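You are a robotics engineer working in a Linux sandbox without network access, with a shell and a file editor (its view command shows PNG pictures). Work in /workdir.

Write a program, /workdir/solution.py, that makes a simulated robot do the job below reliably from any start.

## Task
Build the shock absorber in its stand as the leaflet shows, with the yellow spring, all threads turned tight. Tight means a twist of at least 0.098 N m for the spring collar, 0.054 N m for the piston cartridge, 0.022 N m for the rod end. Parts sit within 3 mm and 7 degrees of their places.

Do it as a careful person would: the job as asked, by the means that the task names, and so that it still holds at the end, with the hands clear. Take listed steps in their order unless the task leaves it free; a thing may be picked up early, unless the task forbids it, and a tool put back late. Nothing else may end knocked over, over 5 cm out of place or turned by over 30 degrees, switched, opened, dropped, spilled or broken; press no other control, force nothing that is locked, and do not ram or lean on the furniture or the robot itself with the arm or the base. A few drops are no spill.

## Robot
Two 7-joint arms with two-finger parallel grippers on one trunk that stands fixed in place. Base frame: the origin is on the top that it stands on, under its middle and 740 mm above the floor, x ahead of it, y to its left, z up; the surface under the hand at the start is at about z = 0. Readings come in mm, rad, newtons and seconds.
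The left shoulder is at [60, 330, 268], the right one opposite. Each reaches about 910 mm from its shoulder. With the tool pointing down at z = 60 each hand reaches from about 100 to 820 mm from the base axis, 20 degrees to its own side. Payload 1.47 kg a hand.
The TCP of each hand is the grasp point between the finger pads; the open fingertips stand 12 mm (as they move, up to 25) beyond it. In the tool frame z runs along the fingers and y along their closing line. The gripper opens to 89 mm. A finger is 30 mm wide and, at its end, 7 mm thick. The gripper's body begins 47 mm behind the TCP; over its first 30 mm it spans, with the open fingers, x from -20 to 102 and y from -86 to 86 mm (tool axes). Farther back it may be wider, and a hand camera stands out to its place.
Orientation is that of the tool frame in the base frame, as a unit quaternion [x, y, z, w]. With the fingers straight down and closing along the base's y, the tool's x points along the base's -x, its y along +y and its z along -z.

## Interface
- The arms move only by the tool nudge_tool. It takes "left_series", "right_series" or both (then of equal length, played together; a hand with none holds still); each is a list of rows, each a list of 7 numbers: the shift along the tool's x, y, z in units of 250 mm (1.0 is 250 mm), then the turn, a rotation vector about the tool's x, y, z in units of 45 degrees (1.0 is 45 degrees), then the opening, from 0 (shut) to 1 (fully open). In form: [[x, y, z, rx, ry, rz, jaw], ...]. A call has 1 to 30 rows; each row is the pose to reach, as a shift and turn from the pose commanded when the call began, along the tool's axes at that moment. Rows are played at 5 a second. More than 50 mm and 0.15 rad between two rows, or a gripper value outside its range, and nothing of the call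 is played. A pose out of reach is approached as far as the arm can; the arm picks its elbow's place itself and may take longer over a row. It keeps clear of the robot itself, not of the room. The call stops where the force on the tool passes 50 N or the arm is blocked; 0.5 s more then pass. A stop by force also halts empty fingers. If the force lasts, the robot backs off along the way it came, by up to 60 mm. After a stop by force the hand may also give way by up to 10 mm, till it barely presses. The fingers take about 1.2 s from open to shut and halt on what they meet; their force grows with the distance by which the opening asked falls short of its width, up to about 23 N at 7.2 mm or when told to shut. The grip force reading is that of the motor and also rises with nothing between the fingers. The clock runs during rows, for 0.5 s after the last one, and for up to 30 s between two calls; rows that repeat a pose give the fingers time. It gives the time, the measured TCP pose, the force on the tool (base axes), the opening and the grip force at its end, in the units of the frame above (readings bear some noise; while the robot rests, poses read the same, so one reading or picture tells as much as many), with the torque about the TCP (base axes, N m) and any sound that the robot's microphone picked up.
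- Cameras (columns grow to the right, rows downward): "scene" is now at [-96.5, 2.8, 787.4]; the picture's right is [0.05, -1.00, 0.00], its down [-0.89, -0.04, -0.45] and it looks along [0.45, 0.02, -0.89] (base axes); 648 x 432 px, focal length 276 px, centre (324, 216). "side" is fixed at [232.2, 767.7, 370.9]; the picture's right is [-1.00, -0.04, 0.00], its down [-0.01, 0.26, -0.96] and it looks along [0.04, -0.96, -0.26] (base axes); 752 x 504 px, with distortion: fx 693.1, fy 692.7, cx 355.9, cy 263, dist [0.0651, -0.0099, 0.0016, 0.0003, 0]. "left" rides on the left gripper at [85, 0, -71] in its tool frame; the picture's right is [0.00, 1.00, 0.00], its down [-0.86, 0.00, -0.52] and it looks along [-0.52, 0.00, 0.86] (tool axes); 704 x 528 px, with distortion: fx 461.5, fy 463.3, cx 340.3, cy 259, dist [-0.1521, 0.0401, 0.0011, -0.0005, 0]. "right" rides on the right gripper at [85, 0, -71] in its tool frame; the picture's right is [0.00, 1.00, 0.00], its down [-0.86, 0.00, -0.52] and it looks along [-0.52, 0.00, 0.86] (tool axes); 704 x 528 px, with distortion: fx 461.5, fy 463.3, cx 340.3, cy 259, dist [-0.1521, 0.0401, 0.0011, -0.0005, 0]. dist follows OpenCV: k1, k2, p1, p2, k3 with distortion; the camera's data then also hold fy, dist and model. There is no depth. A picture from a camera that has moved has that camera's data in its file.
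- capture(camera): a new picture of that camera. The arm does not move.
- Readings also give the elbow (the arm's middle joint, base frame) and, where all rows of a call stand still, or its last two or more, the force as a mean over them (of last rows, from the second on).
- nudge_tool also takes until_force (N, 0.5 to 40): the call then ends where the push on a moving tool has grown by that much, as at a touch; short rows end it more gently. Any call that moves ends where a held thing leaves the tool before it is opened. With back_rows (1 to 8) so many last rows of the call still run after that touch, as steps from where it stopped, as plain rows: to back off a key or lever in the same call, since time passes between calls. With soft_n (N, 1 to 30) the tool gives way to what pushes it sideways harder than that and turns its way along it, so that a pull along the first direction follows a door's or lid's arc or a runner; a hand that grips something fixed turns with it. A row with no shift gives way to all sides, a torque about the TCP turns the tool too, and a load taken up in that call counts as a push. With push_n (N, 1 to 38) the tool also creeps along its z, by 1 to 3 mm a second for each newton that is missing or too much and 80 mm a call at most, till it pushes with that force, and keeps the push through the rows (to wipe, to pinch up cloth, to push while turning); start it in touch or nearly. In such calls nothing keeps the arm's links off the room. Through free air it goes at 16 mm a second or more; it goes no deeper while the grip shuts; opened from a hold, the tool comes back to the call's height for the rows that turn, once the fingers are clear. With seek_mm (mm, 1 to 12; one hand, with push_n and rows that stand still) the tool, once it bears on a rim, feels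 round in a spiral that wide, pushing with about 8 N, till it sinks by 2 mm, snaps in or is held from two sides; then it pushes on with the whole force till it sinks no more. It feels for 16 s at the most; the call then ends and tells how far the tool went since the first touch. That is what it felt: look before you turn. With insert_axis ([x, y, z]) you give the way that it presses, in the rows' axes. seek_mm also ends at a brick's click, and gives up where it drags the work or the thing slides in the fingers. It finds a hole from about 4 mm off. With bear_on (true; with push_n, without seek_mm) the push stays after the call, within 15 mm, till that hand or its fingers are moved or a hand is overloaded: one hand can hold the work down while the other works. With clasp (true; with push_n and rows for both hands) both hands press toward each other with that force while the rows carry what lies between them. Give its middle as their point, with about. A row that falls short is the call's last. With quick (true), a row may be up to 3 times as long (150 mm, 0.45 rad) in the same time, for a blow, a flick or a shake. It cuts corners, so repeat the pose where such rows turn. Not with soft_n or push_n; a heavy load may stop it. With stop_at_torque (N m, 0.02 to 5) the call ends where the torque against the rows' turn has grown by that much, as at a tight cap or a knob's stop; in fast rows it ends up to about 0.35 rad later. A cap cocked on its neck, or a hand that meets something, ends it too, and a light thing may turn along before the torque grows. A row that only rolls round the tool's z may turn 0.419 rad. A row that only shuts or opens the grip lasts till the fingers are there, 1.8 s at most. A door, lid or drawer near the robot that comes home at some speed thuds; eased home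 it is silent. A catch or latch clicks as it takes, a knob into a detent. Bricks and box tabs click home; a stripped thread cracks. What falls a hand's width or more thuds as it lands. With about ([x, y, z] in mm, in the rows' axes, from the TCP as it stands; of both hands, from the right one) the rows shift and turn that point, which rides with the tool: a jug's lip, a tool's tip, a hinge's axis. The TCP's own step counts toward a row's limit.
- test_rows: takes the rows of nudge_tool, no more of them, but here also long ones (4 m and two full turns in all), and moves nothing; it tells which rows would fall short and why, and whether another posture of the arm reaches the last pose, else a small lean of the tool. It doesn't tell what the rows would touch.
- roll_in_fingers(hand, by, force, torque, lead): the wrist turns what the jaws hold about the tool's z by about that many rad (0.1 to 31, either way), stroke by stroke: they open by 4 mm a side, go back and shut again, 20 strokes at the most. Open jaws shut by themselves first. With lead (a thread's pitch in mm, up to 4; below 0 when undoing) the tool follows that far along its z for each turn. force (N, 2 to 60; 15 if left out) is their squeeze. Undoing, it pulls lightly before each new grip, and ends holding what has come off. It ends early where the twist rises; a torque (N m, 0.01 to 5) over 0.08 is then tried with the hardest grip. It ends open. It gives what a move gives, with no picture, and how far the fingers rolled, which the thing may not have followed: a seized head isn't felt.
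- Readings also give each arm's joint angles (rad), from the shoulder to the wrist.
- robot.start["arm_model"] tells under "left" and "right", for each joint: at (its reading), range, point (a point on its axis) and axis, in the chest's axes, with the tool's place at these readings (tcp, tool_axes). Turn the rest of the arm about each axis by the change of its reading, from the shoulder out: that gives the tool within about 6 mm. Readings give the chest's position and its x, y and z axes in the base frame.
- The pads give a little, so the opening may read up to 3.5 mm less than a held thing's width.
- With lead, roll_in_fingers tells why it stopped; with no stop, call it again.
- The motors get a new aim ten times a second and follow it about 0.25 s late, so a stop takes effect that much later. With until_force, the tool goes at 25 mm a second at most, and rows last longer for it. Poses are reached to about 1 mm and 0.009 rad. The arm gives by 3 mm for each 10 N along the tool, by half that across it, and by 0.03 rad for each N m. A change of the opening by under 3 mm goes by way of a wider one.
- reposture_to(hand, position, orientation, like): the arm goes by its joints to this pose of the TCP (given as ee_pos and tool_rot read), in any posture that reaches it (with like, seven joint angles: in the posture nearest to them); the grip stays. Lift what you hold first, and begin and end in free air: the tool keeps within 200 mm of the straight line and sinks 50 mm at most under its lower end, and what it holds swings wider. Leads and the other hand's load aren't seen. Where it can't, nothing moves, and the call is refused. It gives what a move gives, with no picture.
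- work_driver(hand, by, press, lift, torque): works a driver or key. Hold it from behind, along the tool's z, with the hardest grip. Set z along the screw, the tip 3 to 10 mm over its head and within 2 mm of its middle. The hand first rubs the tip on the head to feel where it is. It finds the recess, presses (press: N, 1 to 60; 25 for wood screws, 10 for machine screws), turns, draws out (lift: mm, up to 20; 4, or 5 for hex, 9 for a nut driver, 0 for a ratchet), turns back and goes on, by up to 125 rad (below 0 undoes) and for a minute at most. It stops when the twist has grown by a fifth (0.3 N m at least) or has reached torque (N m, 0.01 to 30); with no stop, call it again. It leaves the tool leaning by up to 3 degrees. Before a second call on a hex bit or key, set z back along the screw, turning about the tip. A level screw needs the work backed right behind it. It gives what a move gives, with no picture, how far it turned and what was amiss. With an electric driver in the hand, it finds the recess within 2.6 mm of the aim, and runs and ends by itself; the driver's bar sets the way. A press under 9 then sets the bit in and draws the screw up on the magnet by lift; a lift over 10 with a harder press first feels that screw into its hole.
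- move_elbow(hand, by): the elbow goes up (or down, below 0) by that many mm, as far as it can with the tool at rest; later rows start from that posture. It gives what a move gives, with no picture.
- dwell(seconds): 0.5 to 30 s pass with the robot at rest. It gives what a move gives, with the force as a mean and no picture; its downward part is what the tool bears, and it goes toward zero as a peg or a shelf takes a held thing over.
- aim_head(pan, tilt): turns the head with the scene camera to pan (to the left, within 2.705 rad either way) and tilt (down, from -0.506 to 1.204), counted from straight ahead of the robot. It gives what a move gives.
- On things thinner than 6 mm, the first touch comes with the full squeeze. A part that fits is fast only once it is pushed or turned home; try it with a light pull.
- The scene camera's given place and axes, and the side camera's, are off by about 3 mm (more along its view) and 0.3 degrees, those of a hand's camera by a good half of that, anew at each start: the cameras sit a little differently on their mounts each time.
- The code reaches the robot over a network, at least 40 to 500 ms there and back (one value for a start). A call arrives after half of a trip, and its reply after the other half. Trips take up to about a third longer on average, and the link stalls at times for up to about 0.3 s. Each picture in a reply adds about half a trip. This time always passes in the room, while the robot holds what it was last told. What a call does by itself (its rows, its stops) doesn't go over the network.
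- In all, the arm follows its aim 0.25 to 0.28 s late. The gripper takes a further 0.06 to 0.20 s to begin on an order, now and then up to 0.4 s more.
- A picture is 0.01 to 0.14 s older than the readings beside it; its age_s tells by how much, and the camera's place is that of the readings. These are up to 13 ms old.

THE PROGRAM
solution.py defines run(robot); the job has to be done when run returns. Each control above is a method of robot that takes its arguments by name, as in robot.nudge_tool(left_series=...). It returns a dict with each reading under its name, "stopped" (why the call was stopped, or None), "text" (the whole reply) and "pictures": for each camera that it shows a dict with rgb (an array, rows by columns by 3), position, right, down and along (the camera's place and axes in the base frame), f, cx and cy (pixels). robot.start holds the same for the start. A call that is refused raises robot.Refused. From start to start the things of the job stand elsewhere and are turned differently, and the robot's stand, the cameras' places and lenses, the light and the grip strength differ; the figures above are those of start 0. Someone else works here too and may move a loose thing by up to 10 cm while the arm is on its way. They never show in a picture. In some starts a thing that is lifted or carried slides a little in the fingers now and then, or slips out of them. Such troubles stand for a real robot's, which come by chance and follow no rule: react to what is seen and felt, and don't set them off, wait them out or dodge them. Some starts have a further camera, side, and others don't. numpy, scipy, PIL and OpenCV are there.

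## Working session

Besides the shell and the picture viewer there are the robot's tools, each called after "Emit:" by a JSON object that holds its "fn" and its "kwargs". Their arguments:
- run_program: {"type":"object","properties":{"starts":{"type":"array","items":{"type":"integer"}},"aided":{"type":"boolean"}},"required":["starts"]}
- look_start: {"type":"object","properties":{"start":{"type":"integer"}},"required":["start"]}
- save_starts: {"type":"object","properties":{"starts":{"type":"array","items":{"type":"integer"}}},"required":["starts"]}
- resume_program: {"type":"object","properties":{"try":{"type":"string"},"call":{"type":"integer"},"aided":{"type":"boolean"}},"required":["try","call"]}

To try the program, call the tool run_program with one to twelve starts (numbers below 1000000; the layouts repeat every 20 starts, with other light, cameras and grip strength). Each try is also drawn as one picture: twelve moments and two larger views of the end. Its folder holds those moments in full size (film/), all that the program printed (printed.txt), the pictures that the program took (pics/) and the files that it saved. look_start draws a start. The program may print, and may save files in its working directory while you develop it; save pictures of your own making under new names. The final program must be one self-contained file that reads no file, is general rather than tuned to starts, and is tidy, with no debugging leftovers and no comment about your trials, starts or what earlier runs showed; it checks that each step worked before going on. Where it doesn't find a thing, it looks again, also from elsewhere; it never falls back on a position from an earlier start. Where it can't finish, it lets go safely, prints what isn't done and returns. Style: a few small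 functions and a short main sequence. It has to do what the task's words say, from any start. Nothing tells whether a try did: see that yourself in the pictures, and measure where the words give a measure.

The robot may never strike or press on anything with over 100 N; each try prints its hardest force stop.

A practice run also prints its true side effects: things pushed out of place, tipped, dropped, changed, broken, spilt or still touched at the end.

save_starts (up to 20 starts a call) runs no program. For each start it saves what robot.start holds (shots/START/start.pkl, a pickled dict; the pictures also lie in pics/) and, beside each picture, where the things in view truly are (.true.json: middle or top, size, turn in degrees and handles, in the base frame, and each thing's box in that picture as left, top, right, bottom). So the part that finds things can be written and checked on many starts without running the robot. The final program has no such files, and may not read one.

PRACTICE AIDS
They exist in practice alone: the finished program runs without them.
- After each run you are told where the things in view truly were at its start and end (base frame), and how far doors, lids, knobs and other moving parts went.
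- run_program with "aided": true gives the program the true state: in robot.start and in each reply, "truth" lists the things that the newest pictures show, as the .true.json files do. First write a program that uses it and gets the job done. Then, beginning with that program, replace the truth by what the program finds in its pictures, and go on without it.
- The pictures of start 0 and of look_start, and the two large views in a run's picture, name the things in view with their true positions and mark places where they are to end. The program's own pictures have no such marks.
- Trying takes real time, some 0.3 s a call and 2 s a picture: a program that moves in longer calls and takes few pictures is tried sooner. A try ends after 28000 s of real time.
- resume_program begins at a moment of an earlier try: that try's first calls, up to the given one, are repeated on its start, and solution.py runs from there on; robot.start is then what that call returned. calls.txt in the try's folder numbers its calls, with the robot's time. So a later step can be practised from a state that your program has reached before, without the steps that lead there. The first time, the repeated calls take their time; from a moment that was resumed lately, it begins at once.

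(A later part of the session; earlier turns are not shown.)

```bash
cd /workdir; cat src/a_geometry.py src/b_arm.py
```

```text
"""Builds the shock absorber in its stand as the leaflet shows.

Lengths are in mm. A pose is a 4 x 4 matrix in the base frame. A part's own z axis points from its foot,
which is its origin, to the end that is up in the finished shock absorber.
"""
from collections import namedtuple
from contextlib import suppress
from functools import cached_property, lru_cache, reduce
from itertools import combinations, islice, product

import cv2
import numpy as np
from scipy.ndimage import gaussian_filter1d
from scipy.optimize import least_squares
from scipy.spatial.transform import Rotation


class Trouble(Exception):
    """A step did not work out; it may be tried again."""


class NoWay(Trouble):
    """An arm can't get to where it was sent."""


# ---------------------------------------------------------------- geometry

def shift(*xyz):
    pose = np.eye(4)
    pose[:3, 3] = xyz if len(xyz) == 3 else np.hstack(xyz)
    return pose


def turn(axes, *degrees):
    """Turns about the moving axes, e.g. turn("zy", 90, 10)."""
    pose = np.eye(4)
    pose[:3, :3] = Rotation.from_euler(axes.upper(), np.squeeze(degrees), degrees=True).as_matrix()
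    return pose


def swing(rotvec):
    pose = np.eye(4)
    pose[:3, :3] = Rotation.from_rotvec(rotvec).as_matrix()
    return pose


def along(origin, axis):
    """The pose at origin whose z lies along axis, with the least turn from upright."""
    x, y, z = axis / np.linalg.norm(axis)
    bearing = np.degrees(np.arctan2(y, x))
    return shift(origin) @ turn("zyz", bearing, np.degrees(np.arccos(np.clip(z, -1, 1))), -bearing)


def apply(pose, points):
    return np.asarray(points, float) @ pose[:3, :3].T + pose[:3, 3]


def carry(poses, points):
    """The points as each of the poses places them."""
    return points @ poses[:, :3, :3].transpose(0, 2, 1) + poses[:, None, :3, 3]


def angle(a, b):
    return np.degrees(np.arctan2(np.linalg.norm(np.cross(a, b), axis=-1), (a * b).sum(-1)))


def spin_of(pose):
    """By how many degrees the pose is turned about z."""
    return np.degrees(np.arctan2(pose[1, 0], pose[0, 0]))


def grid(*ranges):
    return np.stack(np.meshgrid(*ranges, indexing="ij"), -1).reshape(-1, len(ranges)).astype(float)


def coordinates(pose, points):
    """The x, y and z of the points as the pose places them."""
    return (pose[:3, :3].copy() @ points.reshape(-1, 3).T + pose[:3, 3:]).reshape(3, *points.shape[:-1])


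def outside(*overs):
    """The distance from a solid, from how far points lie beyond each pair of its faces."""
    return np.sqrt(sum(np.maximum(over, 0) ** 2 for over in overs)) + np.minimum(reduce(np.maximum, overs), 0)


def box(pose, low, high):
    """A solid, as a function that gives the distance of points from it."""
    back, half = inv(pose @ shift(np.add(low, high) / 2)), np.subtract(high, low) / 2
    return lambda points: outside(*[np.abs(values) - size for values, size in zip(coordinates(back, points), half)])


def cylinder(pose, radius, low, high, bore=0.0):
    back = inv(pose @ shift(0, 0, (low + high) / 2))

    def distance(points):
        x, y, z = coordinates(back, points)
        reach = np.sqrt(x * x + y * y)
        return outside(np.maximum(reach - radius, bore - reach) if bore else reach - radius, np.abs(z) - (high - low) / 2)
    return distance


def ball(centre, radius):
    return lambda points: np.sqrt(sum((points[..., k] - centre[k]) ** 2 for k in range(3))) - radius


def gap(solids, points, radii=0.0):
    """The least distance of the points (the last axis but one) from the solids."""
    return reduce(np.minimum, [(solid(points) - radii).min(-1) for solid in solids], np.full(points.shape[:-2], np.inf)[()])


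inv = np.linalg.inv
UP = np.array([0.0, 0.0, 1.0])
DOWN = turn("y", 180)


# ---------------------------------------------------------------- the arms

FULL_OPENING = 89.0
BACK = shift(0, 0, -60)
FREE_ROOM = np.array([280.0, 0.0, 290.0])
CAMERA_MOUNT = shift(85.3, 0, -70.7) @ turn("yz", -31.1, 90)


def fingertip(opening):
    """How far the fingertips stand beyond the TCP."""
    return np.interp(opening, [0, 13, 24, 31, 45, 62, 89], [24.2, 25.0, 25.1, 24.7, 23.5, 20.7, 12.0])


def gripper_boxes(opening):
    """The gripper as boxes in the tool frame; the two pads come first."""
    y, z = opening / 2, fingertip(opening)
    finger = [((-15, y, z - 39), (15, y + 7, z)), ((-10, y + 7, z - 39), (10, y + 13, z - 9)),
              ((-15, y - 3, z - 70), (15, y + 21, z - 36)), ((-7, 30, -90), (7, 53 + 0.39 * opening, z - 55))]
    boxes = []
    for (x0, y0, z0), (x1, y1, z1) in finger:
        boxes += [((x0, y0, z0), (x1, y1, z1)), ((x0, -y1, z0), (x1, -y0, z1))]
    return boxes + [((-24, -52, -100), (33, 52, -47)), ((-38, -52, -185), (38, 52, -100)),
                    ((-57, -25, -120), (-24, 25, -80)), ((76, -15, -100), (112, 15, -64)), ((38, -6, -128), (80, 6, -88))]


@lru_cache(None)
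def gripper_points(opening):
    """Points on the edges and faces of the gripper, in the tool frame."""
    points = []
    for index, (low, high) in enumerate(gripper_boxes(opening)):
        step = 6 if index < 4 else 16
        cloud = grid(*[np.linspace(a, b, int(np.ceil((b - a) / step)) + 1) for a, b in zip(low, high)])
        points.append(cloud[(np.isclose(cloud, low) | np.isclose(cloud, high)).any(1)])
    return np.vstack(points)


class Arm:
    """One arm: its readings, its kinematics and its plain moves."""

    def __init__(self, cell, side):
        self.cell, self.side = cell, side
        self.sign = 1 if side == "left" else -1
        model = cell.robot.start["arm_model"][side]
        chest = np.array(cell.reply["chest position"])
        self.zero, self.limits = np.array(model["at"]), np.array(model["range"])
        self.axes, self.pivots = np.array(model["axis"]), np.array(model["point"]) + chest
        self.home = shift(np.array(model["tcp"]) + chest)
        self.home[:3, :3] = np.array(model["tool_axes"]).T
        self.aim = self.pose
        self.opening = min(self.read("grip_width"), FULL_OPENING)
        self.mount, self.mat = CAMERA_MOUNT, None
        self.load = self.hold = self.width = None
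        self.rest = shift(340, self.sign * 380, 400) @ turn("z", self.sign * 90) @ DOWN

    def read(self, name):
        return np.array(self.cell.reply[f"{self.side}_{name}"], float)[()]

    @property
    def pose(self):
        return shift(self.read("ee_pos")) @ swing(Rotation.from_quat(self.read("tool_rot")).as_rotvec())

    @property
    def joints(self):
        return self.read("joint angles")

    def chain(self, joints):
        """For each row of joint angles: the joints' places, their axes and the tool's pose."""
        rot, pos = np.tile(np.eye(3), (len(joints), 1, 1)), np.zeros((len(joints), 3))
        pivots, axes = [], []
        for change, axis, pivot in zip((joints - self.zero).T, self.axes, self.pivots):
            pivots.append(rot @ pivot + pos)
            axes.append(rot @ axis)
            rot = rot @ Rotation.from_rotvec(change[:, None] * axis).as_matrix()
            pos = pivots[-1] - rot @ pivot
        moved = np.tile(np.eye(4), (len(joints), 1, 1))
        moved[:, :3, :3], moved[:, :3, 3] = rot, pos
        return np.stack(pivots, 1), np.stack(axes, 1), moved @ self.home

    def links(self, joints):
        """Balls that cover the links from the upper arm to the wrist: centres and radii."""
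        p, _, _ = self.chain(joints)
        spots = [(1, 2, 0.5, 65), (1, 2, 1, 75), (3, 4, 0, 90), (3, 4, 0.3, 75), (3, 4, 0.55, 55),
                 (3, 4, 0.8, 60), (3, 4, 1, 70), (4, 6, 0.6, 50)]
        return np.stack([p[:, a] + t * (p[:, b] - p[:, a]) for a, b, t, _ in spots], 1), np.array([s[3] for s in spots])

    def strain(self, joints):
        """How awkward postures are, and the slope of that: elbow out of its plane, joints near their ends."""
        weights = np.array([0, 0, 1.0, 0, 0.05, 0, 0.03])
        over = joints - np.clip(joints, self.limits[:, 0] + 0.3, self.limits[:, 1] - 0.3)
        return (weights * joints ** 2 + 12 * over ** 2).sum(-1), 2 * (weights * joints + 12 * over)

    def refine(self, poses, joints, ease=0.25, rounds=40):
        """Joint angles near the given ones that reach the poses, and whether they do."""
        for count in range(rounds):
            pivots, axes, tool = self.chain(joints)
            twist = Rotation.from_matrix(poses[:, :3, :3] @ tool[:, :3, :3].transpose(0, 2, 1)).as_rotvec()
            miss = np.hstack([(poses - tool)[:, :3, 3] / 300, twist])
            jac = np.concatenate([np.cross(axes, tool[:, None, :3, 3] - pivots) / 300, axes], 2)
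            relax = -np.clip(ease * self.strain(joints)[1], -0.15, 0.15) * (count < rounds - 6)
            rest = miss - np.einsum("nj,njk->nk", relax, jac)
            step = relax + (jac @ np.linalg.solve(jac.transpose(0, 2, 1) @ jac + 2e-3 * np.eye(6), rest[..., None]))[..., 0]
            step /= np.maximum(1, np.abs(step).max(1, keepdims=True) / 0.5)
            joints = np.clip(joints + step, self.limits[:, 0] + 0.03, self.limits[:, 1] - 0.03)
        return joints, np.linalg.norm(miss, axis=1) < 0.004

    def postures(self, poses):
        """The easiest posture for each pose, and its strain (infinite out of reach, or close across the robot's chest)."""
        poses = np.reshape(poses, (-1, 4, 4))
        wrist = (poses @ [0, 0, -245, 1])[:, :3] - self.pivots[0]
        seeds = np.tile([0, -0.3, 0, 2.3, 0, 1.1, 0], (3, len(poses), 1))
        seeds[:, :, 0] = -self.sign * np.arctan2(wrist[:, 1], wrist[:, 0])
        seeds[:, :, 6] = [[-2], [0], [2]]
        joints, reached = self.refine(np.tile(poses, (3, 1, 1)), seeds.reshape(-1, 7))
        x, y, _ = self.chain(joints)[0][:, 4].T
        reached &= (x > 145) | (self.sign * y > -5)
        strain = np.where(reached, self.strain(joints)[0], np.inf).reshape(3, -1)
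        best = strain.argmin(0)
        return joints.reshape(3, -1, 7)[best, np.arange(len(poses))], strain.min(0)

    def slide(self, pose, step=45.0, **options):
        """Moves the tool along a straight line; tells whether it got to the end without a stop."""
        change = inv(self.aim) @ pose
        way, twist = change[:3, 3], Rotation.from_matrix(change[:3, :3]).as_rotvec()
        count = int(np.clip(max(np.linalg.norm(way) / step, np.linalg.norm(twist) / 0.14) + 0.999, 1, 29))
        rows = [[*(way * k / count / 250), *(twist * k / count / (np.pi / 4)), float(self.opening / FULL_OPENING)]
                for k in [*range(1, count + 1), count]]
        reply = self.cell.call("nudge_tool", **{self.side + "_series": np.array(rows).tolist()}, **options)
        free = not reply["stopped"] and np.linalg.norm((self.pose - pose)[:3, 3]) < 6
        self.aim = pose if free and "push_n" not in options else self.pose
        return free

    def settle(self, pose, within=0.6):
        """Corrects the aim till the measured place, across the tool, is that near to the pose."""
        for _ in range(5):
            miss = (pose - self.pose)[:3, 3]
            deep = miss @ pose[:3, 2]
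            if np.linalg.norm(miss - deep * pose[:3, 2]) < within and abs(deep) < 2 * within:
                return
            self.slide(shift(0.6 * miss) @ self.aim, until_force=8)

    def grip(self, opening):
        """Sets the fingers; gives the width that they reach."""
        self.opening = min(opening, FULL_OPENING)
        self.slide(self.aim)
        return float(self.read("grip_width"))

    def solids(self):
        """The room that the arm and its hand take up."""
        centres, radii = self.links(self.joints[None])
        return list(map(ball, centres[0], radii)) + [box(self.pose, *corners) for corners in gripper_boxes(self.opening)]

    def room(self, joints, solids):
        """How far the arm, the hand and its load (or the room to shut in) stay from each solid in these postures."""
        points = gripper_points(round(self.opening))[::2]
        if self.load:
            points = np.vstack([points, apply(self.hold, self.load.cloud)])
        elif self.opening == FULL_OPENING:
            points = np.vstack([points, grid([-15, 15], range(-40, 41, 8), [13])])
        points, links = carry(self.chain(joints)[2], points), self.links(joints)
        rooms = [np.minimum(gap([solid], points), gap([solid], *links) - 10) for solid in solids]
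        return np.array([*rooms, gap(self.cell.shoulders, points)])

    def stations(self, pose, detour):
        """Poses and postures: here, drawn back, raised, at rest; then the same, in reverse order, for the given pose.

        Each detour but number 0 shifts those in between at random, and toward the free room over the middle of the top.
        """
        def chain_from(end, joints):
            rng = np.random.default_rng(detour)
            poses = np.array([end, end @ BACK, shift(0, 0, max(30, 260 - end[2, 3])) @ end])
            if detour:
                poses[1:, :3, 3] += rng.uniform([[0], [0.3]], [[0.4], [1]]) * (FREE_ROOM - poses[1:, :3, 3]) + rng.normal(0, 25, (2, 3))
            eased, reached = self.refine(poses, np.tile(joints, (3, 1)))
            resting = np.append(rest[:6], joints[6])
            return [(end, joints), *zip(poses[1:][reached[1:]], eased[1:][reached[1:]]), (self.chain(resting[None])[2][0], resting)]

        (rest, goal), strain = self.postures([self.rest, pose])
        if np.isinf(strain[1]):
            raise NoWay(f"the {self.side} arm does not reach there")
        return chain_from(self.pose, self.joints) + chain_from(pose, goal)[::-1]

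    def routes(self, pose, detour):
        """The ways to the pose that keep clear of everything, as lists of stations, the widest and shortest first."""
        @lru_cache(None)
        def least_room(a, b):
            count = int(np.abs(joints[b] - joints[a])[:6].max() / 0.04 + abs(joints[b, 6] - joints[a, 6]) / 0.2) + 4
            return self.room(np.linspace(joints[a], joints[b], count), solids).min(1)

        stations, solids = self.stations(pose, detour), self.cell.solids(self)
        joints, last = np.array([posture for _, posture in stations]), len(stations) - 1
        rooms = self.room(joints, solids) - 3
        for margin, count in product((22, 10), range(last)):
            needed = np.clip(rooms, [-np.inf, *[8] * (last - 1), 0], margin)
            for way in combinations(range(1, last), count):
                if all((least_room(a, b) > needed[:, [a, b]].min(1)).all() for a, b in zip((0, *way), (*way, last))):
                    yield [stations[k] for k in (*way, last)]

    def swing_to(self, pose, joints):
        """Goes there by the joints; if the robot refuses, in stages or by a short slide. Tells whether it arrived."""
        try:
            self.cell.call("reposture_to", hand=self.side, position=pose[:3, 3].tolist(), like=joints.tolist(),
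                           orientation=Rotation.from_matrix(pose[:3, :3]).as_quat().tolist())
        except NoWay:
            halfway = (self.joints + joints) / 2
            if np.abs(joints - self.joints).max() > 0.5:
                return self.swing_to(self.chain(halfway[None])[2][0], halfway) and self.swing_to(pose, joints)
            self.slide(pose, until_force=6)
        arrived = np.linalg.norm((self.pose - pose)[:3, 3]) < 8 and np.abs(self.pose - pose)[:3, :3].max() < 0.05
        self.aim = pose if arrived else self.pose
        return arrived

    def go(self, pose):
        """Takes the tool to the pose through free air."""
        for attempt in range(4):
            routes = (route for detour in range(7) for route in self.routes(pose, detour))
            route = next(islice(routes, 2 * attempt, None), None)
            if route is None:
                break
            if all(self.swing_to(*station) for station in route):
                return
        raise NoWay(f"the {self.side} arm found no way to its place")

    def park(self):
        if np.abs(self.aim - self.rest).max() > 0.1:
            self.go(self.rest)
```

```bash
cd /workdir; cat src/c_view.py src/d_fit.py src/d_parts.py
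```

```text
# ---------------------------------------------------------------- pictures

class View:
    """A picture and the camera that took it."""

    def __init__(self, picture, arm=None):
        self.picture = picture["rgb"]
        self.focal = np.array([picture["f"], picture.get("fy", picture["f"])])
        self.centre = np.array([picture["cx"], picture["cy"]])
        self.dist = np.array(picture.get("dist", np.zeros(5)), float)
        self.arm = arm
        if arm:
            self.tool, self.opening = arm.pose, float(arm.read("grip_width"))
            self.fingers = self.outline(apply(self.tool, grid(*zip(*b))) for b in gripper_boxes(self.opening)[:6])
            self.other_hand = arm.cell.other(arm).solids()
        else:
            self.given = shift(picture["position"])
            self.given[:3, :3] = np.transpose([picture["right"], picture["down"], picture["along"]])
            self.fingers = self.outline([])

    @property
    def rgb(self):
        return np.float32(self.picture)

    @property
    def pose(self):
        return self.tool @ self.arm.mount if self.arm else self.given

    def project(self, points, pose=None):
        pose = self.pose if pose is None else pose
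        p = (points - pose[:3, 3]) @ pose[:3, :3]
        x, y = np.moveaxis(np.clip(p[..., :2] / np.maximum(p[..., 2:], 1), -1.5, 1.5), -1, 0)
        k1, k2, p1, p2, k3 = self.dist
        r = x * x + y * y
        bend = 1 + r * (k1 + r * (k2 + r * k3))
        flat = [x * bend + 2 * p1 * x * y + p2 * (r + 2 * x * x), y * bend + 2 * p2 * x * y + p1 * (r + 2 * y * y)]
        return np.stack(flat, -1) * self.focal + self.centre

    def rays(self, pixels):
        matrix = np.array([[self.focal[0], 0, self.centre[0]], [0, self.focal[1], self.centre[1]], [0, 0, 1]])
        flat = cv2.undistortPoints(np.reshape(pixels, (-1, 1, 2)).astype(float), matrix, self.dist)[:, 0]
        rays = np.c_[flat, np.ones(len(flat))] @ self.pose[:3, :3].T
        return rays / np.linalg.norm(rays, axis=1, keepdims=True)

    def on_level(self, pixels, height):
        """Where the pixels' rays meet the level plane at that height."""
        rays, eye = self.rays(pixels), self.pose[:3, 3]
        return eye + rays * ((height - eye[2]) / np.minimum(rays[:, 2], -0.02))[:, None]

    def outline(self, clouds):
        """A mask of the pixels that the convex hulls of the point clouds cover."""
        mask = np.zeros(self.picture.shape[:2], np.uint8)
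        for cloud in clouds:
            cv2.fillConvexPoly(mask, cv2.convexHull(np.int32(self.project(cloud) * 8)), 1, shift=3)
        return mask.astype(np.float32)

    def sample(self, image, points):
        """The image's values at the points; NaN outside of the picture."""
        return read_pixels(image, self.project(points))

    def sees(self, points, solids):
        """Which of the points lie in the picture, hidden neither by a hand nor by the solids."""
        seen = self.sample(self.fingers, points) == 0
        ways = self.pose[:3, 3] - points
        lengths = np.linalg.norm(ways, axis=1)
        middle = points.mean(0)
        sight = np.linspace(middle, self.pose[:3, 3], 60)
        reach = np.linalg.norm(points - middle, axis=1).max() + 5
        near = [solid for solid in [*solids, *self.other_hand] if solid(sight).min() < reach]
        gone, pending = np.full(len(points), 0.5), np.flatnonzero(seen)
        while near and len(pending):
            room = gap(near, (points + ways * (gone / lengths)[:, None])[pending, None])
            seen[pending[room < -0.1]] = False
            gone[pending] += np.maximum(room, 0.5 + 0.04 * gone[pending])
            pending = pending[seen[pending] & (gone[pending] < lengths[pending])]
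        return seen

    @lru_cache(6)
    def slopes(self):
        return image_slopes(np.log(self.rgb + 25))

    def on_mat(self):
        """A mask of the pixels that show the board."""
        rows, columns = [range(2, size, 4) for size in self.fingers.shape]
        spots = apply(inv(self.arm.cell.board), self.on_level(grid(rows, columns)[:, ::-1], BOARD_TOP))
        return cv2.resize(np.float32((np.abs(spots[:, :2]) < (97, 237)).all(1)).reshape(len(rows), -1), self.fingers.shape[::-1])

    @lru_cache(22)
    def colour(self, name):
        """How well each pixel shows that colour, judged against the colour of the board's mat; NaN on the fingers."""
        red, green, blue = cv2.split(np.log((cv2.GaussianBlur(self.rgb, (0, 0), 0.7) + 6) / np.float32(self.arm.mat + 6)))
        ruddy, sunny = red - green, green - blue
        if name == "red":
            shown = ramp(ruddy - np.maximum(sunny, 0), 0.4, 0.8)
        elif name == "blue":
            shown = ramp(ruddy, -0.2, -0.4) * ramp(sunny, -0.15, -0.3)
        elif name == "gold":
            shown = ramp(sunny, 0.5, 0.7) * ramp(ruddy, 0.15, 0.25) * ramp(ruddy, 0.7, 0.5)
        elif name == "yellow":
            shown = filled(np.uint8((sunny - 1.3 * ruddy > 0.22) & (ruddy > 0) & (green > -1.6)), 30)
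        else:
            odd = ramp(sunny, 0.22, 0.15) * np.maximum(1 - self.on_mat(), ramp(ruddy + sunny, 0.05, 0.12))
            dark = ramp(green + 0.8 * sunny.clip(0, 0.3), -0.45, -0.7)
            plain = ramp(ruddy, 0.45, 0.35) * ramp(ruddy, -0.3, -0.2) * ramp(sunny, -0.25, -0.15)
            shown = np.maximum(odd * (1 - dark), 0.7 * dark) if name == "pale" else np.maximum(dark, odd * ramp(green, 0.8, -0.3))
            shown = cv2.morphologyEx(plain * shown, cv2.MORPH_OPEN, np.ones((3, 3)))
        return np.where(cv2.dilate(self.fingers, np.ones((7, 7))) > 0, np.nan, shown)


def ramp(values, zero, one):
    return np.clip((values - zero) / (one - zero), 0, 1)


def filled(mask, radius):
    """The mask with the gaps closed into which no disc of that radius fits."""
    free = cv2.distanceTransform(np.pad(1 - mask, radius + 2, constant_values=1), cv2.DIST_L2, cv2.DIST_MASK_PRECISE) > radius
    depth = cv2.distanceTransform(np.uint8(~free), cv2.DIST_L2, cv2.DIST_MASK_PRECISE)
    return np.clip(depth - radius + 0.5, 0, 1)[radius + 2:-radius - 2, radius + 2:-radius - 2]


def read_pixels(image, pixels):
    flat = np.float32(pixels).reshape(-1, 2)
    padded = np.resize(flat, (len(flat) // 1000 + 1, 1000, 2))
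    values = cv2.remap(image, padded, None, cv2.INTER_LINEAR, borderValue=[np.nan] * 4)
    return values.reshape(-1, *image.shape[2:])[:len(flat)].reshape(*pixels.shape[:-1], *image.shape[2:])


def image_slopes(image):
    """How fast each channel changes from column to column, and from row to row."""
    soft = cv2.GaussianBlur(image, (0, 0), 0.6)
    return [np.atleast_3d(cv2.Scharr(soft, cv2.CV_32F, *way) / 32) for way in ((1, 0), (0, 1))]


def warmth(rgb):
    """High on the wooden top, low on the board's mat and on paper, whatever the brightness."""
    soft = cv2.GaussianBlur(rgb, (0, 0), 0.8) + 4
    return np.log(soft[..., 0] / soft[..., 2])


def level_pose(x, y, degrees):
    return shift(x, y, 0) @ turn("z", degrees)


def find_outline(views, inner, outer, guess, spans, steps):
    """The level pose (x, y, turn) at which the points inner look cool and the points outer look like wood."""
    maps = [np.where(view.fingers > 0, np.nan, warmth(view.rgb)) for view in views]
    points = np.stack([inner, outer])
    best = np.array(guess, float)
    for step in steps:
        trials = best + grid(*[np.arange(-s, s + 1e-6, d) for s, d in zip(spans, step)])
        scores = []
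        for chunk in np.array_split(trials, len(trials) // 400 + 1):
            turned = np.einsum("nij,abj->nabi", Rotation.from_euler("z", chunk[:, 2:], degrees=True).as_matrix(), points)
            turned[..., :2] += chunk[:, None, None, :2]
            steps_up = [np.diff(view.sample(image, turned), axis=1)[:, 0] for view, image in zip(views, maps)]
            scores.append(np.nan_to_num(np.clip(steps_up, -0.7, 0.7)).mean((0, 2)))
        scores = np.hstack(scores)
        best, spans = trials[scores.argmax()], np.array(step) * 1.5
    return best, scores.max()


def find_board(view):
    """The board's pose (its middle, on the top) from a picture of the whole top."""
    def rim(grow):
        x, y = 96 + grow, 236 + grow
        return np.vstack([grid([-x, x], np.linspace(-220, 220, 23), [BOARD_TOP]), grid(np.linspace(-80, 80, 12), [-y, y], [BOARD_TOP])])
    rough, _ = find_outline([view], rim(-14), rim(18), (330, 0, 0), (220, 300, 30), [(14, 14, 5)])
    best, score = find_outline([view], rim(-4), rim(4), rough, (15, 15, 5), [(3, 3, 1), (0.7, 0.7, 0.2)])
    return level_pose(*best) if score > 0.2 else None


def leaflet_point(across, up):
    return np.stack(np.broadcast_arrays(up * np.cos(LEAFLET_SLOPE), across, up * np.sin(LEAFLET_SLOPE)), -1)


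def find_leaflet(views, guess, spans):
    """The leaflet's pose (the middle of its lower edge), within the spans (x, y, turn) of the guess."""
    def rim(grow):
        ups = np.linspace(15, 150, 10)
        return np.vstack([leaflet_point(np.linspace(-195, 195, 24), -grow),
                          leaflet_point(210 + grow, ups), leaflet_point(-210 - grow, ups)])
    start = (*guess[:2, 3], spin_of(guess))
    rough, _ = find_outline(views, rim(-12), rim(12), start, spans, [(10, 10, 3)])
    best, score = find_outline(views, rim(-4), rim(5), rough, (15, 15, 4), [(3, 3, 1), (1, 1, 0.3)])
    return level_pose(*best) if score > 0.2 / len(views) else None


BOARD_TOP = 9.0
LEAFLET_SLOPE = np.radians(62)



# ---------------------------------------------------------------- fitting shapes to pictures

Piece = namedtuple("Piece", "radius low high bore frame", defaults=(0.0, np.eye(4)))


def circle(radius, height):
    """Points on a level circle, and its tangents there."""
    angles = np.linspace(0, 2 * np.pi, int(4 * radius) + 6, endpoint=False)
    cos, sin = np.cos(angles), np.sin(angles)
    return np.c_[radius * cos, radius * sin, height + 0 * cos], np.c_[-sin, cos, 0 * cos]


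def line(start, end):
    way = np.subtract(end, start)
    count = int(np.linalg.norm(way) / 1.3) + 1
    return start + np.outer((np.arange(count) + 0.5) / count, way), np.tile(way / np.linalg.norm(way), (count, 1))


def joined(curves):
    return [np.vstack(column) for column in zip(*curves)]


class Shape:
    """A rigid thing made of round pieces."""

    def __init__(self, pieces):
        self.pieces = pieces

    def solids(self, pose):
        return [cylinder(pose @ piece.frame, *piece[:4]) for piece in self.pieces]

    def contour(self, eye):
        """The rims and side lines that an eye at that place may see: points and tangents."""
        curves = []
        for radius, low, high, bore, frame in self.pieces:
            x, y, _ = apply(inv(frame), eye)
            own = [circle(r, z) for r in (radius, bore) if r for z in (low, high)]
            for side in np.arctan2(y, x) + np.array([-1, 1]) * np.arccos(min(radius / np.hypot(x, y), 1)):
                own.append(line(*grid([radius * np.cos(side)], [radius * np.sin(side)], [low, high])))
            curves += [(apply(frame, points), tangents @ frame[:3, :3].T) for points, tangents in own]
        return joined(curves)

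    def slopes(self, view, pose):
        return view.slopes()


def edge_profiles(shape, pose, view, frame, others, reach):
    """Across each visible point of the contour: where edges lie (in half pixels), and how far it moves with the shape."""
    points, tangents = shape.contour(apply(inv(pose), view.pose[:3, 3]))
    points, tangents = apply(pose, points), tangents @ pose[:3, :3].T
    pixels = view.project(points)
    ahead = view.project(points + tangents) - pixels
    length = np.linalg.norm(ahead, axis=1)
    keep = view.sees(points, [*shape.solids(pose), *others]) & (length > 0.15 * length.max())
    points, pixels, ahead = points[keep], pixels[keep], ahead[keep] / length[keep, None]
    across = ahead[:, ::-1] * [-1, 1]
    axes = frame[:3, :3].T
    moves = [0.1 * axis for axis in axes] + [np.radians(0.1) * np.cross(axis, points - frame[:3, 3]) for axis in axes]
    gains = np.stack([20 * ((view.project(points + move) - pixels) * across).sum(1) for move in moves], 1)

    spots = pixels[:, None] + np.arange(-reach, reach + 1)[:, None] / 2 * across[:, None]
    spots = spots + np.array([-1.2, 0, 1.2])[:, None, None, None] * ahead[:, None]
    dx, dy = [np.nan_to_num(read_pixels(slope, spots)).mean(0) for slope in shape.slopes(view, pose)]
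    steep, sideways = [np.sqrt(((dx * way[:, 0, None, None] + dy * way[:, 1, None, None]) ** 2).mean(-1)) for way in (across, ahead)]
    peak = (steep > np.roll(steep, 1, 1)) & (steep >= np.roll(steep, -1, 1)) & (steep > 2 * sideways)
    peak[:, [0, -1]] = False
    return peak * steep ** 2 / (steep ** 2 + 0.03 ** 2), gains


def climb(edges, gains, changes, prior, widths):
    """Pulls each trial change of pose onto the nearest edges; gives the best one and the share of the contour on edges."""
    ticks = np.arange(edges.shape[1]) - edges.shape[1] // 2
    rows = np.arange(len(edges))
    for width in widths:
        mass, moment = [gaussian_filter1d(e, width, mode="constant") * width * 2.5 for e in (edges, edges * ticks)]
        for _ in range(3):
            moved = changes @ gains.T
            columns = np.clip(np.rint(moved).astype(int), ticks[0], ticks[-1]) - ticks[0]
            weights = np.minimum(mass[rows, columns], 1)
            aims = moment[rows, columns] / (mass[rows, columns] + 1e-6) + moved - ticks[columns]
            pulls = weights[:, None] * gains.T / (4 * width) ** 2
            changes = np.linalg.solve(pulls @ gains + np.diag(prior[1]), pulls @ aims[..., None] + (prior[0] * prior[1])[:, None])[..., 0]
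    best = np.argmax(weights.sum(1) - 2 * ((changes - prior[0]) ** 2 @ prior[1]))
    return changes[best], weights[best].mean()


def fit(shape, pose, views, frame, spread, others=()):
    """The pose near the given one at which the shape's contour lies on edges, and the share of it that does.

    spread tells how far off the pose may be, along and about the axes of the frame (mm and degrees).
    """
    spread, total = np.maximum(spread, 1e-3), np.zeros(6)
    for trials, reach, widths in [(60, 48, (5, 3, 2)), (1, 10, (2, 1.5))]:
        edges, gains = joined(edge_profiles(shape, pose, view, frame, others, reach) for view in views)
        if len(edges) < 20:
            return pose, 0.0
        changes = np.random.default_rng(0).normal(size=(trials, 6)) * spread * (np.arange(trials) > 0)[:, None]
        change, share = climb(edges, gains, changes, (-total, spread ** -2.0), widths)
        motion = frame @ shift(change[:3]) @ swing(np.radians(change[3:])) @ inv(frame)
        pose, frame, total = motion @ pose, motion @ frame, total + change
    return pose, share


# ---------------------------------------------------------------- the parts

Grasp = namedtuple("Grasp", "tool width cost")
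ANY_SPIN = range(0, 360, 15)


def surface(pieces):
    return np.vstack([apply(piece.frame, circle(piece.radius, z)[0][::3]) for piece in pieces
                      for z in np.linspace(piece.low, piece.high, int((piece.high - piece.low) / 8) + 2)])


class Part(Shape):
    """A part of the shock absorber; its pose is None while it is not known.

    bands: where along its axis the fingers may take it. gate: the height of its foot where it meets a close fit.
    seat: that height once it is built in. play: how far above its seat its thread begins. torque: what that needs.
    """

    def __init__(self, name, colour, pieces, bands, gate, seat, play=0.0, torque=0.0, painted=slice(None)):
        super().__init__(pieces)
        self.name, self.colour, self.bands = name, colour, bands
        self.gate, self.seat, self.play, self.torque = gate, seat, play, torque
        self.eye = [piece for piece in pieces if piece.frame[2, 2] < 0.5]
        self.round = not self.eye
        self.pose = self.height = None
        self.spin, self.tight = 0.0, False
        self.cloud, self.paint = surface(pieces), surface(pieces[painted])
        self.length = self.cloud[:, 2].max()

    @property
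    def place(self):
        """Its pose on the shock absorber's axis."""
        return shift(0, 0, self.height) @ turn("z", self.spin)

    @property
    def done(self):
        return self.height is not None and abs(self.height - self.seat) < (1.5 * self.tight if self.torque else 2.5)

    def solids(self, pose=None):
        return super().solids(self.pose if pose is None else pose)

    def spun(self, pose, views, others, favour=0.0):
        """The fitted pose with its turn about the axis put right: the eye is fitted by itself, turned every way."""
        if self.round:
            return pose
        hiding = others + Shape([piece for piece in self.pieces if piece.frame[2, 2] > 0.5]).solids(pose)
        trials = [fit(Shape(self.eye), pose @ turn("z", spin), views, pose, [0.25, 0.25, 0.25, 0, 0, 6], hiding) for spin in range(-90, 90, 15)]
        spin = max((share + favour * (abs(spin_of(inv(pose) @ found)) < 6), spin_of(inv(pose) @ found)) for found, share in trials)[1]
        return pose @ turn("z", spin)

    @cached_property
    def grasps(self):
        """The ways to hold it: the tool's pose in the part's frame, the width held and how poor the hold is."""
        grasps = []
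        for low, high, width, spins in self.bands:
            band = grid([0], [0], np.linspace(low, high, 30))
            hand = [box(np.eye(4), *corners) for corners in gripper_boxes(width + 1.5)]
            for pitch, x, z in grid(range(-165, 181, 15), [0, -6, 6, -11, 11], [8, 14, 18.5, 20.7, 22.4, 23.7]):
                tool = shift(0, 0, (low + high) / 2) @ turn("y", pitch) @ DOWN @ shift(-x, 0, -z)
                on_pad = apply(inv(tool), band)
                held = (high - low) * np.mean((np.abs(on_pad[:, 0]) < 14.5) & (np.abs(on_pad[:, 2] - 5.3) < 19.3))
                cost = max(8 - held, 0) / 3 + abs(x) / 10 + abs(z - 14) / 25 + max(z - 22.4, 0) / 2
                tools = [turn("z", spin) @ tool for spin in spins]
                if held > 2.6 and gap(hand, apply(inv(tools[0]), self.cloud)) > 0:
                    grasps.append([Grasp(tool, width, cost) for tool in tools])
        return grasps


class Spring(Part):
    """Its outline is that of its coils with the gaps between them filled in."""

    def contour(self, eye):
        points, tangents = super().contour(eye)
        side_shows = ((eye - points) * points)[:, :2].sum(1) > 0
        end_shows = (eye - points)[:, 2] * (points[:, 2] - self.length / 2) > 0
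        keep = (side_shows != end_shows) | (tangents[:, 2] != 0)
        return points[keep], tangents[keep]

    def slopes(self, view, pose):
        return image_slopes(0.5 * np.nan_to_num(view.colour(self.colour)))


def make_parts():
    crosswise = turn("y", 90)
    return [
        Part("shock body", "red", [Piece(6, -3.35, 3.35, 2.5, shift(0, 0, 6.6) @ crosswise), Piece(11.7, 15.5, 25.6), Piece(9.1, 25.6, 76, 7.9)],
             [(15.5, 25.6, 23.4, ANY_SPIN), (56, 76, 18.2, ANY_SPIN)], gate=32, seat=13, painted=slice(2)),
        Part("spring collar", "blue", [Piece(14.2, 0.15, 7.85, 9.9)], [(0.5, 7.5, 28.2, ANY_SPIN)], gate=89, seat=39, play=3, torque=0.098),
        Part("piston cartridge", "gold", [Piece(7.45, 0.6, 3.5), Piece(1.9, 3.5, 12), Piece(7.4, 12, 15.9), Piece(9.9, 15.9, 27.9), Piece(1.9, 27.9, 66.6)],
             [(16.5, 27.5, 19.8, ANY_SPIN)], gate=89, seat=73, play=3, torque=0.054, painted=slice(3, 4)),
        Part("bump stop", "pale", [Piece(6.9, 0.4, 9.6, 2.25)], [(0.5, 9.5, 13.8, ANY_SPIN)], gate=140, seat=101),
        Spring("yellow spring", "yellow", [Piece(12.55, 1, 77)], [(52, 78, 26, ANY_SPIN), (0, 26, 26, ANY_SPIN)], gate=101, seat=47),
        Part("spring cup", "dark", [Piece(10.75, 0.8, 4.7, 2.3), Piece(13.9, 4.7, 10.6, 2.3)],
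             [(4.7, 10.6, 27.8, ANY_SPIN), (0.8, 4.7, 21.5, ANY_SPIN)], gate=140, seat=121),
        Part("rod end", "dark", [Piece(5.3, 0.3, 12.1, 2.5), Piece(7.25, -3.45, 3.45, 2.9, shift(0, 0, 18.1) @ crosswise)],
             [(14, 22, 14.5, [0, 180]), (1, 11, 10.6, [90, 270]), (1, 11, 10.6, [0, 180])], gate=140, seat=132, play=5, torque=0.022),
    ]
```

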